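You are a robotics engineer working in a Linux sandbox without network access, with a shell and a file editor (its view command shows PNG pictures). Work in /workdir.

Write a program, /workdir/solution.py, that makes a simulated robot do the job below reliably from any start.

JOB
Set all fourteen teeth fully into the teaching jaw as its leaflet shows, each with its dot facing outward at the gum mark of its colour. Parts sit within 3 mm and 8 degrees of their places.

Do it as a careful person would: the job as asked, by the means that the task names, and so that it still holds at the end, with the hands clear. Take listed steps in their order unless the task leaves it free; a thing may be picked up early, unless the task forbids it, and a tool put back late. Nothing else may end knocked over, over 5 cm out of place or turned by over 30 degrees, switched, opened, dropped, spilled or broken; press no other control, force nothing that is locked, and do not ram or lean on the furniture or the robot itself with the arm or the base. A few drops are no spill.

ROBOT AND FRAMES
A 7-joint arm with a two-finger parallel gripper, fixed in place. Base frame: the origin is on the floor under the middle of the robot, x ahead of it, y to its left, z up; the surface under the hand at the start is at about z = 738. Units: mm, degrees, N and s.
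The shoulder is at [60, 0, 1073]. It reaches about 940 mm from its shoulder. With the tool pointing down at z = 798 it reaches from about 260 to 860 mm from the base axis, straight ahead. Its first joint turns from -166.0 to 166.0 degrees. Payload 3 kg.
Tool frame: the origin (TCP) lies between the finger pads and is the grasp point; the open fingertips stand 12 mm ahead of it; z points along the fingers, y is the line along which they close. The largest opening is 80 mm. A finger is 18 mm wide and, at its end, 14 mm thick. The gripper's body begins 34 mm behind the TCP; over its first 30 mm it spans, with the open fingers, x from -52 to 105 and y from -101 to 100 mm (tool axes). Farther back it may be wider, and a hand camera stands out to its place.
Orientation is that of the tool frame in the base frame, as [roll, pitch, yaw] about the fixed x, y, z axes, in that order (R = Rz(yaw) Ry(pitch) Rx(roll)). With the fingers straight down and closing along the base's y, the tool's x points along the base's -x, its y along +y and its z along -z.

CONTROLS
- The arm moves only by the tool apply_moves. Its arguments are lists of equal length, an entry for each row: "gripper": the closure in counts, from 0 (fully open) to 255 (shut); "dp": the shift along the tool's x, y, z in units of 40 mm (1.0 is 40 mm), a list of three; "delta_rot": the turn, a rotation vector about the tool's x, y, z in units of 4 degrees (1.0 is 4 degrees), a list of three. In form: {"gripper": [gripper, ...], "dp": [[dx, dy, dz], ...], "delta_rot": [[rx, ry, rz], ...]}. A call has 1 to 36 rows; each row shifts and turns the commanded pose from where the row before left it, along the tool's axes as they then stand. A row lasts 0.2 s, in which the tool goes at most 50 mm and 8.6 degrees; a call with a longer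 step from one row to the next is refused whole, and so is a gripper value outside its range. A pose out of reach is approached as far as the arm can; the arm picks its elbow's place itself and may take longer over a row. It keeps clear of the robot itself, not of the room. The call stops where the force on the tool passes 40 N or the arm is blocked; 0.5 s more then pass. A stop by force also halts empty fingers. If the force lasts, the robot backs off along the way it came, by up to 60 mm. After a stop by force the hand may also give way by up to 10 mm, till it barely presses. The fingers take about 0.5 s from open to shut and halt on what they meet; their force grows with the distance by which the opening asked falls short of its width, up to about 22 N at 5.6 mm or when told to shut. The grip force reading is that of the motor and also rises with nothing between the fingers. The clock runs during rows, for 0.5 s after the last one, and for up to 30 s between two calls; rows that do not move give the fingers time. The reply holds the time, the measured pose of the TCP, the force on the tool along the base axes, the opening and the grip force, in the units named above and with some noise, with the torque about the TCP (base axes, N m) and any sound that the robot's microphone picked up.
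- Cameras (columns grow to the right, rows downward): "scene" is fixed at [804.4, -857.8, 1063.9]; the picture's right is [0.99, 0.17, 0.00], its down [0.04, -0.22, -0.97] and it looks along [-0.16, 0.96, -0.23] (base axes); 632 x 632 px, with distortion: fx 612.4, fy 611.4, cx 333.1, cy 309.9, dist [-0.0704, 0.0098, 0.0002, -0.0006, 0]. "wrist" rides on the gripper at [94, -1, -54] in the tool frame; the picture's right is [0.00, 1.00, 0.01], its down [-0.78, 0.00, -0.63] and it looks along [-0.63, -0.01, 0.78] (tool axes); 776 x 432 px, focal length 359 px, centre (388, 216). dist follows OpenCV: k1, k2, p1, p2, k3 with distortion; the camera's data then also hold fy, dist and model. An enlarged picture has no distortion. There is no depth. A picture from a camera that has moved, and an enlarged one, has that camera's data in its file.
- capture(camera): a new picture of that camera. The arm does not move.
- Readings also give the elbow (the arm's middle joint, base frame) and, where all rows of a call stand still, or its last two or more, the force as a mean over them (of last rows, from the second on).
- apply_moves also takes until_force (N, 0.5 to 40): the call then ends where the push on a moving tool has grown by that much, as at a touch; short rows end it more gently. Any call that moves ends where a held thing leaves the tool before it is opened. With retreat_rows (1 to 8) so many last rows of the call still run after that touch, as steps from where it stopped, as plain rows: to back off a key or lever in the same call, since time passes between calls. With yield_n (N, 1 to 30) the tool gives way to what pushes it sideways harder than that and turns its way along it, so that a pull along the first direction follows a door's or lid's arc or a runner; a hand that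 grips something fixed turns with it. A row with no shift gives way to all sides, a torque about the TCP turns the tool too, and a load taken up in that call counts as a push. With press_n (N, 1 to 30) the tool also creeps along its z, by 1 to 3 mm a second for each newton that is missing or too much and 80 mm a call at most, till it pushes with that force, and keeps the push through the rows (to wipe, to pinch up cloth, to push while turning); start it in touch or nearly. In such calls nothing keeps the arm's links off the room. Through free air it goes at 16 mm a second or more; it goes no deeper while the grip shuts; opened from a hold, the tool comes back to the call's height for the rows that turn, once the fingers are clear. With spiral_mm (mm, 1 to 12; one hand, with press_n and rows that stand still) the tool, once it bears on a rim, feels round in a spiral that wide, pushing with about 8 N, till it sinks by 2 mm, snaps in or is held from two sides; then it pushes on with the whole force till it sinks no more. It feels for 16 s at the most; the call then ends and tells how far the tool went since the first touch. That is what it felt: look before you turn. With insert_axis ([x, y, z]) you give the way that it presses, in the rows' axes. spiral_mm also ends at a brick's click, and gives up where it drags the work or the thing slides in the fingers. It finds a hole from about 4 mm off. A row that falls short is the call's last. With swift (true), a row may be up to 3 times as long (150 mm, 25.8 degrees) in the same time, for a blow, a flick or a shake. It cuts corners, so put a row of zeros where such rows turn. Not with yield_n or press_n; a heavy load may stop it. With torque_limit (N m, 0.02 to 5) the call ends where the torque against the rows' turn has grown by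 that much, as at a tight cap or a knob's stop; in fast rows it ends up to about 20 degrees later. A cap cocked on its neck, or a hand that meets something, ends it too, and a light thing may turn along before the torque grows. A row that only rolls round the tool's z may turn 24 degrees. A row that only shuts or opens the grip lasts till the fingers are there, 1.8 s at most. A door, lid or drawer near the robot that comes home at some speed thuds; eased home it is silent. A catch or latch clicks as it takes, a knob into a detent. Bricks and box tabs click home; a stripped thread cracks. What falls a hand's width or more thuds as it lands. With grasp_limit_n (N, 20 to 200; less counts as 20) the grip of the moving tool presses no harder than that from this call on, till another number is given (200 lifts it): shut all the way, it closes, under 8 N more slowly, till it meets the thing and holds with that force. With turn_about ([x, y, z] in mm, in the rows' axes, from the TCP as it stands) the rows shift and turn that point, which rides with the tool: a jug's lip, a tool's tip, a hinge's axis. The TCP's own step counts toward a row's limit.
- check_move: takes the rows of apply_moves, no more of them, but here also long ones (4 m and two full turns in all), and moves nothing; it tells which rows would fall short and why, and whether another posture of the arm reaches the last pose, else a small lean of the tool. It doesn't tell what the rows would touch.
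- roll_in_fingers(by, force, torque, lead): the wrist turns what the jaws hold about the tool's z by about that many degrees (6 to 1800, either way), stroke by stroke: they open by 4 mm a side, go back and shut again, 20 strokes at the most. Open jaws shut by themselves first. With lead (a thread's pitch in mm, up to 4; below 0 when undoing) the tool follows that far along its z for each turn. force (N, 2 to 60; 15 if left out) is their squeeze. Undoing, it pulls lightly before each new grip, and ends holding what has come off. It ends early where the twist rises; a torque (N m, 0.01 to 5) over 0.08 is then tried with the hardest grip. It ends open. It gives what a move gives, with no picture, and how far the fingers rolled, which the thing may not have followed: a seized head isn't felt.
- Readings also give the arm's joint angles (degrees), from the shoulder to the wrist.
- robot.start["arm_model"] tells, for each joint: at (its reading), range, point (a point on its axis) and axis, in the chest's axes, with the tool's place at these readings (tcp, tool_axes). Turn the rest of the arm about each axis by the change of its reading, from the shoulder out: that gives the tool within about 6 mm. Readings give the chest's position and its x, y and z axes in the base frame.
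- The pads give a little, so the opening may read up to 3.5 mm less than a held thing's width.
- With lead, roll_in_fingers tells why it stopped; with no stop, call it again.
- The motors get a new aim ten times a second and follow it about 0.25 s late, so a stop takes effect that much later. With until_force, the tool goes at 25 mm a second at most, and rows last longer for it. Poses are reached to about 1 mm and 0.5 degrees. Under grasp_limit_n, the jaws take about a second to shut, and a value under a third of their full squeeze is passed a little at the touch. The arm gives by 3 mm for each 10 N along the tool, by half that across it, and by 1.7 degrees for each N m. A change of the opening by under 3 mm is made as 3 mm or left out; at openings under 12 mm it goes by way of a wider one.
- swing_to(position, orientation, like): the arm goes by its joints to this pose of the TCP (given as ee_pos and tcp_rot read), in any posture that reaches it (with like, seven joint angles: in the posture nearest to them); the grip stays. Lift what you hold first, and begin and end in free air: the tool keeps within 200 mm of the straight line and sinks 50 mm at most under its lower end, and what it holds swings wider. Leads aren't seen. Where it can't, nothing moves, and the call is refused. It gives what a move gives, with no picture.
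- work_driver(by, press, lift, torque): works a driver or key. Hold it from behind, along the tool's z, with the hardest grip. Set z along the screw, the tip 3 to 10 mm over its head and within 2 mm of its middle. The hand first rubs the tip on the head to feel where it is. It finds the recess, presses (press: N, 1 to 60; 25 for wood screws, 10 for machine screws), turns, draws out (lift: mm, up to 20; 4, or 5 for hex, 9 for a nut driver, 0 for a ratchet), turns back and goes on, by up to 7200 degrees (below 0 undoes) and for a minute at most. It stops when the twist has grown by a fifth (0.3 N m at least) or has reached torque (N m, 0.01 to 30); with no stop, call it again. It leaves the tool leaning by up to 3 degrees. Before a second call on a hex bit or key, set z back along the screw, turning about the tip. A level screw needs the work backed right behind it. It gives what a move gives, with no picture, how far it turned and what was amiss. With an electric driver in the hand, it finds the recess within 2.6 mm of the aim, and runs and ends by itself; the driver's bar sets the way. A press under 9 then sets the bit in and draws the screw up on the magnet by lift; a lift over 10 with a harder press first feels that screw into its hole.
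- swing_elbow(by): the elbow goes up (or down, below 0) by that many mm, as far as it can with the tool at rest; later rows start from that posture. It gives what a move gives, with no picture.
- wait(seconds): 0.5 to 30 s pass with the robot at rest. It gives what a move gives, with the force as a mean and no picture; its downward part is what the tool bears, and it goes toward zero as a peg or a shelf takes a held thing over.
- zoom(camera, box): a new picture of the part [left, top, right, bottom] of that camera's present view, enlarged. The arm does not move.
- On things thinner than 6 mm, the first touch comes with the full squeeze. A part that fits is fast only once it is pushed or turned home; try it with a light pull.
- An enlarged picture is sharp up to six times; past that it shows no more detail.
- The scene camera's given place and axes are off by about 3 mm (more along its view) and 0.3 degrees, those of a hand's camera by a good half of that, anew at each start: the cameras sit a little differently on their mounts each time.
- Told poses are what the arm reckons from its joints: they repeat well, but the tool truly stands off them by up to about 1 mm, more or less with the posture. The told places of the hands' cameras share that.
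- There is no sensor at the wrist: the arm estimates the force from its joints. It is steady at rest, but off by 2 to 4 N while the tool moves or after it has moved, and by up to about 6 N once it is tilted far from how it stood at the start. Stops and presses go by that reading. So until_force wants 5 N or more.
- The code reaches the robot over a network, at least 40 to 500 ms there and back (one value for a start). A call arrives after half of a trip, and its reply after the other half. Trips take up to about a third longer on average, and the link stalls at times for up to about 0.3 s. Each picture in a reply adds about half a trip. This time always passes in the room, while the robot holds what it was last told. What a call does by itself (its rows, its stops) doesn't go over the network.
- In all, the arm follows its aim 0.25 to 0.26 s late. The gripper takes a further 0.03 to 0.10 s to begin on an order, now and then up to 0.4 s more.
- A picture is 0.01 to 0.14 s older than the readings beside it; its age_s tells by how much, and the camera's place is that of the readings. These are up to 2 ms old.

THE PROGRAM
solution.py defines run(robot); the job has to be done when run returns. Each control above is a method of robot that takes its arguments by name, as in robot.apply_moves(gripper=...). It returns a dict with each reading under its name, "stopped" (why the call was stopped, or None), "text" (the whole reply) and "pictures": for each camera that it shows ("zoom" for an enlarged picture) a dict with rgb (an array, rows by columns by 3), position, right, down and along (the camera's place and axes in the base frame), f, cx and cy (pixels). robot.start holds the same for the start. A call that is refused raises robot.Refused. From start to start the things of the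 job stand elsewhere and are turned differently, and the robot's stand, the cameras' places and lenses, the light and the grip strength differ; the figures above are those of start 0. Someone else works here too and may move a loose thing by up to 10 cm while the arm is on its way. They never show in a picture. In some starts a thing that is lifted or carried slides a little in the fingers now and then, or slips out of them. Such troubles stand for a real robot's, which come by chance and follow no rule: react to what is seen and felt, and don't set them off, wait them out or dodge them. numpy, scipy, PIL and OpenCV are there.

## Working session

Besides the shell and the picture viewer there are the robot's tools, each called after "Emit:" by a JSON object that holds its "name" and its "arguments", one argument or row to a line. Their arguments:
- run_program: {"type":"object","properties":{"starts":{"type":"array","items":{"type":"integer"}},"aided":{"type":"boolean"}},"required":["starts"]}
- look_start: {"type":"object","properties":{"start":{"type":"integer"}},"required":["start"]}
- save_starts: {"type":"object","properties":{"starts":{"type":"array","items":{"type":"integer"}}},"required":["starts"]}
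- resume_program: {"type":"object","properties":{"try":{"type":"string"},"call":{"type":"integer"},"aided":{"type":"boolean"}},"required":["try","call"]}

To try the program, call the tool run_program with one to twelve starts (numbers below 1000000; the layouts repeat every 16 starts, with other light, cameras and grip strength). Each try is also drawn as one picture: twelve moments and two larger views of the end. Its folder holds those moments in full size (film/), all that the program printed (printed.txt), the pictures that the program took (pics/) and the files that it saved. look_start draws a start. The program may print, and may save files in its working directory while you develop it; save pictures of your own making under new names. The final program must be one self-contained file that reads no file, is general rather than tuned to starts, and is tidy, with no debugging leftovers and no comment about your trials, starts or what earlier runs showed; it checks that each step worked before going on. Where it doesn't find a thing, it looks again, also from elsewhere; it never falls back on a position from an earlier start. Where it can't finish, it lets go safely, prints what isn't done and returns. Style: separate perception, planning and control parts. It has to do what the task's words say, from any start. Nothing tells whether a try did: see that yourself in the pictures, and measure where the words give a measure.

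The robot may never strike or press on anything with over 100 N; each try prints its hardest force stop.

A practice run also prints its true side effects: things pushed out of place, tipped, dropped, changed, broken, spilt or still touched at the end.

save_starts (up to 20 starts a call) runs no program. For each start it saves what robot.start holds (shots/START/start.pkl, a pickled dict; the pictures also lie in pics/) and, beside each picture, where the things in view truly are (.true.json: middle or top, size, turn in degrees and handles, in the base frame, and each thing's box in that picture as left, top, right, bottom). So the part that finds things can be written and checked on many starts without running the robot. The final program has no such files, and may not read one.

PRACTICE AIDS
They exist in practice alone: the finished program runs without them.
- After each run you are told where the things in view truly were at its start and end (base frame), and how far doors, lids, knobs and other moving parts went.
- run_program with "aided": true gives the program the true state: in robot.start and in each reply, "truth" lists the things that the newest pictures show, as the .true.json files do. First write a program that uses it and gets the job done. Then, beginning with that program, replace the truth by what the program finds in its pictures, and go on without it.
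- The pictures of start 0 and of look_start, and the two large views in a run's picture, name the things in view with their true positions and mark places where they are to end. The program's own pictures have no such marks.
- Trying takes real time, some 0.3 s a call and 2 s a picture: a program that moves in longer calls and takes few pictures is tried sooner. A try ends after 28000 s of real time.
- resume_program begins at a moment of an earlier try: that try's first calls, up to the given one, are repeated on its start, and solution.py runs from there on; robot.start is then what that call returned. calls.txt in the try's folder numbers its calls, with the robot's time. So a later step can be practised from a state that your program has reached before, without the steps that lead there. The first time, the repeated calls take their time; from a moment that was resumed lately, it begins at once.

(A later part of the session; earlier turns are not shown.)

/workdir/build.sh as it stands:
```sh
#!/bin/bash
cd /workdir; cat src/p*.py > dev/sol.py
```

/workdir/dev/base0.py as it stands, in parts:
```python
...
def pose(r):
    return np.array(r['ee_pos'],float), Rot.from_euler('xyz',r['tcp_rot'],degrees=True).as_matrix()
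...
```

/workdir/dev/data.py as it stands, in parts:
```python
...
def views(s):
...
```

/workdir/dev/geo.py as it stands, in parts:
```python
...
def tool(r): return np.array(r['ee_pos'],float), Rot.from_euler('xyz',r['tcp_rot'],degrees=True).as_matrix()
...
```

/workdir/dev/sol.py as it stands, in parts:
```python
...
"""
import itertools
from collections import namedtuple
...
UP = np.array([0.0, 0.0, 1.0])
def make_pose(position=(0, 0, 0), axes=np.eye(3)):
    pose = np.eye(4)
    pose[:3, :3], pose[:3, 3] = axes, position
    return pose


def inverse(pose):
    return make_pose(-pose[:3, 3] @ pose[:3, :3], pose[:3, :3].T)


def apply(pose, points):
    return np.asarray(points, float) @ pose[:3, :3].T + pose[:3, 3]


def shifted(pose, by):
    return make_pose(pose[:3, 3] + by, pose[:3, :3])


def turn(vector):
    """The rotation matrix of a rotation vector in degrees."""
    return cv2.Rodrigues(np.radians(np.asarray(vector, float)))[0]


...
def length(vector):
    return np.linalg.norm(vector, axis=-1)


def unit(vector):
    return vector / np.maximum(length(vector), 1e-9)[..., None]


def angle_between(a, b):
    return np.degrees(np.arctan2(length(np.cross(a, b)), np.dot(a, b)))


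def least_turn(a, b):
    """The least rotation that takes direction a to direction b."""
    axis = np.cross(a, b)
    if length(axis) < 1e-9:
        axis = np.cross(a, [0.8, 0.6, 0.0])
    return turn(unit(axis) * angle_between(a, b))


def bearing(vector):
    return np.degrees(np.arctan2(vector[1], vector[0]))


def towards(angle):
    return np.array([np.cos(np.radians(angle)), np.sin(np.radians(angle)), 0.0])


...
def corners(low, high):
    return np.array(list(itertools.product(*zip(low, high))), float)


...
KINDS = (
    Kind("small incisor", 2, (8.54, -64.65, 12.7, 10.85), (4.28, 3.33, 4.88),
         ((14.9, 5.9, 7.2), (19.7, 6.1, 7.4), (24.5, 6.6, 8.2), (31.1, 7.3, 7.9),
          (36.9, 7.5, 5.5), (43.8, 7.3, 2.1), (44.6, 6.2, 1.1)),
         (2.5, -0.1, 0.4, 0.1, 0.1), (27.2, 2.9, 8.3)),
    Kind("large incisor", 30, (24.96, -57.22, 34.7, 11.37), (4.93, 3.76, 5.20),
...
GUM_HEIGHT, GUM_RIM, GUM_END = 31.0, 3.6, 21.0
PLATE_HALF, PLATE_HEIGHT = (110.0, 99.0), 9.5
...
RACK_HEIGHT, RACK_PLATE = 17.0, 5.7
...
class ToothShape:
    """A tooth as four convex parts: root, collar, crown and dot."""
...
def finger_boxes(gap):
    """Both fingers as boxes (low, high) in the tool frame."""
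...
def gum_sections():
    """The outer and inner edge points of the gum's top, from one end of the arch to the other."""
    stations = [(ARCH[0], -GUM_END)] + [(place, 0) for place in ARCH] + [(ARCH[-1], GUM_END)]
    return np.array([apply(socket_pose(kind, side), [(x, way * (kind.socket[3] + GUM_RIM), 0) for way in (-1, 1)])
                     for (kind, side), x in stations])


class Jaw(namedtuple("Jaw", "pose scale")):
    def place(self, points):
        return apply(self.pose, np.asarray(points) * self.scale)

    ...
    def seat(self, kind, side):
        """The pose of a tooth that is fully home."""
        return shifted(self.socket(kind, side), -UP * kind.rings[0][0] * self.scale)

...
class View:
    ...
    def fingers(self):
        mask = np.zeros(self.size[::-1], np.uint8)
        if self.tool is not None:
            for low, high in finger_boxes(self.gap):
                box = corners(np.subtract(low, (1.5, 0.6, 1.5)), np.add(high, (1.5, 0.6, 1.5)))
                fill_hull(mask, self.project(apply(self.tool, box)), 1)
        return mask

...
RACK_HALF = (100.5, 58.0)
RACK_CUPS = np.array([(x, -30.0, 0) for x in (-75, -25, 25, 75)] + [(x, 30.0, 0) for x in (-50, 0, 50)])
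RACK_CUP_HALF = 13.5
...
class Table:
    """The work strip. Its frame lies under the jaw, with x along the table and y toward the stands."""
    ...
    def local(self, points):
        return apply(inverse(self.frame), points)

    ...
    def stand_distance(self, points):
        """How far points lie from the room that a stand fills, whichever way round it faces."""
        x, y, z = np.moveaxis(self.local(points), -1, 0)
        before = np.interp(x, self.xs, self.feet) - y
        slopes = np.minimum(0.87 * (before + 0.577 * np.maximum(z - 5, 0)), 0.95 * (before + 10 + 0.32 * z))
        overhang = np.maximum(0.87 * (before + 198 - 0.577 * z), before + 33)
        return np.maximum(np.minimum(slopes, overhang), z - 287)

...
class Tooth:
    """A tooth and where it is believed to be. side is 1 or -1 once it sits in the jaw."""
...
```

```bash
cd /workdir && cat > src/p7_room.py <<'E'
# =============================================================================================
# Planning: reach and clearance
# =============================================================================================

SHOULDER = np.array([60.0, 0.0, 1073.0])
UPPER_ARM, FOREARM, WRIST_BACK, WRIST_SIDE, STRETCH = 326.6, 392.8, 207.0, 88.0, 710.0
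TWIST_RANGE = (66.0, 384.0)

Posture = namedtuple("Posture", "wrist outward stretch bend")

# The hand behind the fingers as rounded boxes in the tool frame: low, high, radius.
HAND = (((-21, -102, -60), (21, 102, -34), 0), ((-30, -102, -112), (30, 102, -60), 0),
        ((-52, -17, -86), (-30, 17, -43), 0), ((30, -6, -100), (80, 6, -65), 0),
        ((89, -8, -65), (89, 8, -65), 19), ((-26, -80, -132), (26, 80, -132), 20),
        ((0, 0, -250), (0, 0, -165), 58))


def down(heading):
    """The axes of a tool that points straight down, with its camera toward a heading."""
    return np.stack([towards(heading), towards(heading - 90), -UP], 1)


def posture(position, pointing):
    """How the arm stands, elbow up, for a place of the TCP and a direction of the fingers."""
    knuckle = position - WRIST_BACK * pointing - SHOULDER
    radial = forearm = unit(knuckle * (1, 1, 0))
    across = np.eye(3) - np.outer(pointing, pointing)
    for _ in range(3):
        outward = unit(across @ (forearm + (0.3 + max(-2 * forearm @ across @ radial, 0)) * radial))
        wrist = knuckle - WRIST_SIDE * outward
        stretch, line = length(wrist), unit(wrist)
        cosine = min((stretch ** 2 + FOREARM ** 2 - UPPER_ARM ** 2) / (2 * stretch * FOREARM), 1.0)
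        forearm = cosine * line - np.sqrt(1 - cosine ** 2) * unit(UP - line[2] * line)
    return Posture(SHOULDER + wrist, outward, stretch, np.degrees(np.arctan2(forearm @ outward, forearm @ pointing)))


def twist_of(tool, stance=None):
    """The hand's turn on the wrist, counted without a jump across the last joint's range."""
    x, y, _ = (stance or posture(tool[:3, 3], tool[:3, 2])).outward @ tool[:3, :3]
    return (bearing((x, y)) - 45) % 360 + 45


def twisted_tool(position, pointing, twist):
    x = turn(-pointing * twist) @ posture(position, pointing).outward
    return make_pose(position, np.stack([x, np.cross(pointing, x), pointing], 1))


def strain(tool):
    """A cost that grows toward the limits of the arm, and is infinite beyond them."""
    stance = posture(tool[:3, 3], tool[:3, 2])
    twist = twist_of(tool, stance)
    spare = np.array([(STRETCH - stance.stretch) / 30, (stance.stretch - 190) / 40, (stance.bend + 15) / 35,
                      (twist - TWIST_RANGE[0]) / 20, (TWIST_RANGE[1] - twist) / 20, (length(tool[:2, 3]) - 310) / 40])
    return np.inf if spare.min() < 0 else 15 * np.sum(np.maximum(1 - spare, 0) ** 2)


def box_points(low, high, step):
    return np.array(list(itertools.product(*(np.linspace(a, b, int(np.ceil((b - a) / step)) + 1)
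                                             for a, b in zip(low, high)))))


def box_distances(points, boxes):
    """For each box, its least distance from some points."""
    low, high = (np.array([box[end] for box in boxes], float)[:, None] for end in (0, 1))
    beyond = np.maximum(low - points, points - high)
    return (length(np.maximum(beyond, 0)) + np.minimum(beyond.max(2), 0)).min(1, initial=1e3)


def rim_points(half, z):
    points = box_points((-half[0], -half[1], z), (half[0], half[1], z), 5)
    return points[(np.abs(points[:, :2]) > np.subtract(half, 0.1)).any(1)]


HAND_POINTS, HAND_RADII = map(np.concatenate, zip(*(
    (points := box_points(low, high, 52), np.full(len(points), radius)) for low, high, radius in HAND)))


class Room:
    """All that the hand has to keep clear of: the table, the stands, the jaw, the racks and some teeth."""

    def __init__(self, table, jaw, teeth):
        self.table, self.jaw, self.teeth = table, jaw, teeth
        scale, sections = jaw.scale, gum_sections()
        self.slabs = [(shifted(jaw.pose, -UP * GUM_HEIGHT * scale), np.multiply(PLATE_HALF, scale), PLATE_HEIGHT * scale)]
        clouds = [jaw.place(ndimage.zoom(sections, (5, 4, 1), order=1).reshape(-1, 3))]
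        for rack in table.racks:
            self.slabs.append((rack.pose, np.multiply(RACK_HALF, scale), scale * (RACK_HEIGHT if rack.overturned else RACK_PLATE)))
            clouds += [apply(rack.pose, (rim_points([RACK_CUP_HALF] * 2, RACK_HEIGHT) + cup) * scale) for cup in RACK_CUPS]
        clouds += [apply(pose, rim_points(half, height)) for pose, half, height in self.slabs]
        self.points = np.vstack(clouds + [apply(tooth.pose, tooth.shape.points[::2]) for tooth in teeth])

    def floor(self, points):
        """The height of the table, or of the plate that lies on it, under some points."""
        heights = [height * (np.abs((points - pose[:3, 3]) @ pose[:3, :2]) < half).all(-1) for pose, half, height in self.slabs]
        return self.table.z + np.max(heights, 0)

    def finger_room(self, tool, gap):
        boxes = finger_boxes(gap)
        near = self.points[length(self.points - tool[:3, 3]) < gap / 2 + 65]
        return box_distances(apply(inverse(tool), near), boxes).min()

    def tip_room(self, tool, gap):
        tips = apply(tool, np.vstack([corners(*box) for box in finger_boxes(gap)[:2]]))
        return (tips[:, 2] - self.floor(tips)).min()

    def hand_room(self, tool):
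        """The clearance of the hand behind the fingers; the stands, being less well known, count as nearer."""
        points = np.vstack([apply(tool, HAND_POINTS), posture(tool[:3, 3], tool[:3, 2]).wrist])
        radii = np.r_[HAND_RADII, 72]
        room = (np.minimum(points[:, 2] - self.floor(points), self.table.stand_distance(points) - 5) - radii).min()
        if room > 0:
            near = apply(inverse(tool), self.points[self.points[:, 2] > (points[:, 2] - radii).min() - 25])
            near = near[(near[:, 2] < -10) & (np.abs(near[:, :2]) < 135).all(1)]
            room = min(room, (box_distances(near, HAND) - [radius for _, _, radius in HAND]).min())
        return room

    def cost(self, tool, gap, snug=False):
        """How awkward a pose is, infinite if it can't be taken. Snug fingers may graze seated teeth."""
        cost = strain(tool)
        for room, least, ample, weight in ((lambda: self.tip_room(tool, gap), 1.0, 2.0, 2),
                                           (lambda: self.hand_room(tool), 3.0, 15.0, 30),
                                           (lambda: self.finger_room(tool, gap) + 2.5 * snug, 1.2, 5.0, 30)):
            if cost < np.inf:
                spare = (room() - least) / (ample - least)
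                cost += np.inf if spare < 0 else weight * max(1 - spare, 0) ** 2
        return cost

    def passable(self, tool, gap, load=None, margin=12.0):
        """Whether the hand, and the points of a load in the tool frame, pass a pose with room to spare."""
        if posture(tool[:3, 3], tool[:3, 2]).stretch > STRETCH + 2 or self.hand_room(tool) < margin / 2:
            return False
        if load is not None:
            points = apply(tool, load)
            under = self.points[length((self.points - points.mean(0))[:, :2]) < 25 + margin]
            if points[:, 2].min() < under[:, 2].max(initial=self.floor(points).max()) + margin / 2:
                return False
        return min(self.tip_room(tool, gap), self.finger_room(tool, gap)) > margin

    def hides(self, eye, point):
        """Whether something stands in the line of sight."""
        if self.table.stand_distance(np.linspace(point, eye, 12)[2:]).min() < 8:
            return True
        way, offsets = unit(eye - point), self.points - point
        along = offsets @ way
        return bool(((along > 12) & (length(offsets - along[:, None] * way) < 6)).any())


def cheapest(options, extra_cost, limit=np.inf):
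    """Yields (cost, item) for (base cost, item) options, cheapest first, working out as few extra costs as it can."""
    heap = [(cost, index, False, item) for index, (cost, item) in enumerate(options)]
    heapq.heapify(heap)
    while heap and heap[0][0] < limit:
        cost, index, complete, item = heapq.heappop(heap)
        if complete:
            yield cost, item
        else:
            heapq.heappush(heap, (cost + extra_cost(item), index, True, item))


# =============================================================================================
# Planning: routes and viewpoints
# =============================================================================================


def between(start, goal, step=35.0):
    """Poses along a straight line, turning the way that the wrist can; the start is left out."""
    twists = twist_of(start), twist_of(goal)
    sweep = abs(twists[1] - twists[0]) + angle_between(start[:3, 2], goal[:3, 2])
    count = int(np.ceil(max(length(goal[:3, 3] - start[:3, 3]) / step, sweep / 7.5, 1)))
    mixes = [(start + (goal - start) * t, np.interp(t, (0, 1), twists)) for t in np.arange(1, count) / count]
    return [twisted_tool(mix[:3, 3], unit(mix[:3, 2]), twist) for mix, twist in mixes] + [goal]


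def route(room, start, goal, gap, load=None):
    """Poses that lead up from the start, across and down to the goal, as low as is safe; None if there is no way."""
    table = room.table
    front = -table.frame[:3, 1]

    def drawn_back(pose, distance):
        x, y, _ = table.local(pose[:3, 3])
        return shifted(pose, front * max(y + distance - np.interp(x, table.xs, table.feet), 0))

    for margin, distance, height in itertools.product((12, 5), (0, 90, 140, 190), (70, 95, 120, 145, 180)):
        over = [shifted(pose, UP * max(table.z + height - pose[2, 3], 0)) for pose in (start, goal)]
        stops = [over[0], drawn_back(over[0], distance), drawn_back(over[1], distance), over[1]]
        for turning in (None, 1, 2):
            way = list(stops)
            if turning:
                way.insert(2, make_pose(stops[turning][:3, 3], stops[3 - turning][:3, :3]))
            across = [pose for a, b in zip(way, way[1:]) if not np.allclose(a, b) for pose in between(a, b, 25)]
            if all(room.passable(pose, gap, load, margin) for pose in across[:-1]):
                return between(start, over[0]) + across + between(over[1], goal)
    return None


Camera = namedtuple("Camera", "mount half_view")


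def viewpoints(room, camera, target, heading, gap, distance=210.0, radius=32.0):
    """Yields tool poses from which the hand camera sees a target, preferring to look from a heading."""
    outward = unit((target - SHOULDER) * (1, 1, 0))
    options = []
    for swing, slope, lean, skew in itertools.product(range(-160, 181, 20), (47, 36, 58, 24), (0, 18, 34), (0, 25, -25)):
        axes = least_turn(-UP, np.tan(np.radians(lean)) * outward - UP) @ down(heading + swing + skew)
        eye = target + distance * unit(np.tan(np.radians(slope)) * towards(heading + swing) + UP)
        cost = abs(swing) / 2 + (slope - 47) ** 2 / 15 + lean / 4 + abs(skew) / 5
        options.append((cost, make_pose(eye - axes @ camera.mount[:3, 3], axes)))

    def extra_cost(tool):
        x, y, z = apply(inverse(tool @ camera.mount), target)
        if z < 0 or ((np.abs([x, y]) + radius) / z > camera.half_view).any():
            return np.inf
        cost = strain(tool)
        if cost == np.inf or not room.passable(tool, gap, margin=20):
            return np.inf
        return cost + 25 * room.hides(apply(tool, camera.mount[:3, 3]), target - UP * 8)

    return (tool for _, tool in cheapest(options, extra_cost))


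E
sed -i 's/^import itertools/import heapq\nimport itertools/' src/p0_geometry.py
cat > dev/t.py <<'E'
import sys,pickle,time; sys.path.insert(0,'dev')
from sol import *; from data import *
np.set_printoptions(precision=1,suppress=True,linewidth=170)
for s in (0,6):
    T,jaw,V=views(s); tb=Table(V[:5],jaw); teeth=[]; print(s,jaw.scale)
    for kind in KINDS:
        sh=ToothShape(kind,jaw.scale)
        for side in (1,-1):
            room=Room(tb,jaw,teeth); seat=shifted(jaw.seat(kind,side),UP*1.2); w=np.ptp(sh.points[:,1]); o=[]
            for flip in (0,180):
                for pitch in (-15,0,15):
                    ax=down(bearing(seat[:3,0]*side)+flip)@turn((0,pitch,0)); tool=make_pose(apply(seat,(0,0,28*jaw.scale))-3*ax[:,2],ax)
                    o.append('%4.1f/%4.1f'%(room.finger_room(tool,w-1),room.finger_room(tool,w+5)))
                    if pitch==0: t0=time.time(); c=room.cost(tool,w+5,True); e='h%4.1f tw%3d c%4.1f|'%(room.hand_room(tool),twist_of(tool),c); dt=time.time()-t0
                o.append(e)
            print(kind.name[:9].ljust(9),'%+d'%side,*o); t=Tooth(sh,seat); teeth.append(t)
print(dt)
E
./build.sh; OMP_NUM_THREADS=1 python dev/t.py
```

```text
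0 0.99981887762131
small inc +1  3.3/ 3.3  5.3/ 5.3  3.3/ 3.3 h72.8 tw213 c 0.0|  3.3/ 3.3  5.3/ 5.3  3.3/ 3.3 h72.8 tw393 c inf|
small inc -1  0.5/ 1.2  0.7/ 2.2  0.6/ 1.5 h20.0 tw367 c 0.8|  0.6/ 1.5  0.7/ 2.2  0.5/ 1.2 h20.0 tw187 c 0.3|
large inc +1  1.3/ 2.7  2.1/ 3.8  1.6/ 2.9 h19.9 tw237 c 0.0|  1.6/ 2.9  2.1/ 3.8  1.3/ 2.7 h19.9 tw 57 c inf|
large inc -1  1.3/ 2.7  2.1/ 3.8  1.6/ 2.9 h19.9 tw345 c 0.0|  1.6/ 2.9  2.1/ 3.8  1.3/ 2.7 h19.9 tw165 c 0.0|
canine    +1  3.2/ 3.2  4.5/ 5.2  3.3/ 3.4 h19.2 tw255 c 0.0|  3.3/ 3.4  4.5/ 5.2  3.2/ 3.2 h19.2 tw 75 c 3.9|
canine    -1  3.2/ 3.2  4.5/ 5.2  3.3/ 3.4 h19.2 tw330 c 0.0|  3.3/ 3.4  4.5/ 5.2  3.2/ 3.2 h19.2 tw150 c 0.0|
small pre +1  3.5/ 3.7  4.4/ 5.5  3.2/ 3.5 h15.8 tw269 c 0.0|  3.2/ 3.5  4.4/ 5.5  3.5/ 3.7 h15.8 tw 89 c 0.0|
small pre -1  3.5/ 3.7  4.4/ 5.5  3.2/ 3.5 h15.8 tw321 c 0.0|  3.2/ 3.5  4.4/ 5.5  3.5/ 3.7 h15.8 tw141 c 0.0|
large pre +1  3.9/ 3.9  5.6/ 5.6  3.7/ 3.7 h21.9 tw280 c 0.0|  3.7/ 3.7  5.6/ 5.6  3.9/ 3.9 h21.9 tw100 c 0.0|
large pre -1  3.9/ 3.9  5.6/ 5.6  3.7/ 3.7 h21.9 tw315 c 0.0|  3.7/ 3.7  5.6/ 5.6  3.9/ 3.9 h21.9 tw135 c 0.0|
large mol +1  4.0/ 4.0  5.4/ 5.4  3.5/ 3.5 h23.6 tw291 c 0.0|  3.5/ 3.5  5.4/ 5.4  4.0/ 4.0 h23.6 tw111 c 0.0|
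large mol -1  4.0/ 4.0  5.4/ 5.4  3.5/ 3.5 h23.6 tw309 c 0.0|  3.5/ 3.5  5.4/ 5.4  4.0/ 4.0 h23.6 tw129 c 0.0|
small mol +1  3.3/ 3.3  5.1/ 5.1  3.4/ 3.4 h32.5 tw301 c 0.0|  3.4/ 3.4  5.1/ 5.1  3.3/ 3.3 h30.9 tw121 c 0.0|
small mol -1  3.3/ 3.3  5.1/ 5.1  3.4/ 3.4 h18.7 tw305 c 0.0|  3.4/ 3.4  5.1/ 5.1  3.3/ 3.3 h18.7 tw125 c 0.0|
6 1.1227256866128774
small inc +1  4.9/ 5.0  6.9/ 6.9  4.9/ 4.9 h77.0 tw297 c 0.0|  4.9/ 4.9  6.9/ 6.9  4.9/ 5.0 h77.0 tw117 c 0.0|
small inc -1  0.7/ 2.0  1.6/ 3.4  1.1/ 2.2 h17.9 tw 89 c 0.0|  1.1/ 2.2  1.6/ 3.4  0.7/ 2.0 h17.9 tw269 c 0.0|
large inc +1  2.2/ 3.8  3.2/ 5.1  2.3/ 3.9 h17.8 tw320 c 0.0|  2.3/ 3.9  3.2/ 5.1  2.2/ 3.8 h17.8 tw140 c 0.0|
large inc -1  2.2/ 3.8  3.2/ 5.1  2.3/ 3.9 h17.8 tw 65 c inf|  2.3/ 3.9  3.2/ 5.1  2.2/ 3.8 h17.8 tw245 c 0.0|
canine    +1  4.8/ 4.8  6.0/ 6.8  4.8/ 4.8 h17.0 tw337 c 0.0|  4.8/ 4.8  6.0/ 6.8  4.8/ 4.8 h17.0 tw157 c 0.0|
canine    -1  4.8/ 4.8  6.0/ 6.8  4.8/ 4.8 h17.0 tw 47 c inf|  4.8/ 4.8  6.0/ 6.8  4.8/ 4.8 h17.0 tw227 c 0.0|
small pre +1  5.0/ 5.2  5.9/ 7.1  4.5/ 5.2 h13.2 tw348 c 0.6|  4.5/ 5.2  5.9/ 7.1  5.0/ 5.2 h13.2 tw168 c 0.6|
small pre -1  5.0/ 5.2  5.9/ 7.1  4.5/ 5.2 h13.2 tw395 c inf|  4.5/ 5.2  5.9/ 7.1  5.0/ 5.2 h13.2 tw215 c 0.6|
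large pre +1  5.3/ 5.3  7.2/ 7.2  5.2/ 5.2 h20.3 tw357 c 0.0|  5.2/ 5.2  7.2/ 7.2  5.3/ 5.3 h20.3 tw177 c 0.0|
large pre -1  5.3/ 5.3  7.2/ 7.2  5.2/ 5.2 h20.3 tw386 c inf|  5.2/ 5.2  7.2/ 7.2  5.3/ 5.3 h20.3 tw206 c 0.0|
large mol +1  5.5/ 5.5  7.0/ 7.0  5.3/ 5.3 h22.7 tw364 c 0.0|  5.3/ 5.3  7.0/ 7.0  5.5/ 5.5 h22.7 tw184 c 0.0|
large mol -1  5.5/ 5.5  7.0/ 7.0  5.3/ 5.3 h22.7 tw377 c 7.3|  5.3/ 5.3  7.0/ 7.0  5.5/ 5.5 h22.7 tw197 c 0.0|
small mol +1  4.7/ 4.7  6.7/ 6.7  4.8/ 4.8 h10.4 tw370 c 6.3|  4.8/ 4.8  6.7/ 6.7  4.7/ 4.7 h23.5 tw190 c 0.0|
small mol -1  4.7/ 4.7  6.7/ 6.7  4.8/ 4.8 h13.3 tw370 c 2.2|  4.8/ 4.8  6.7/ 6.7  4.7/ 4.7 h23.5 tw190 c 0.0|
0.0009942054748535156
```

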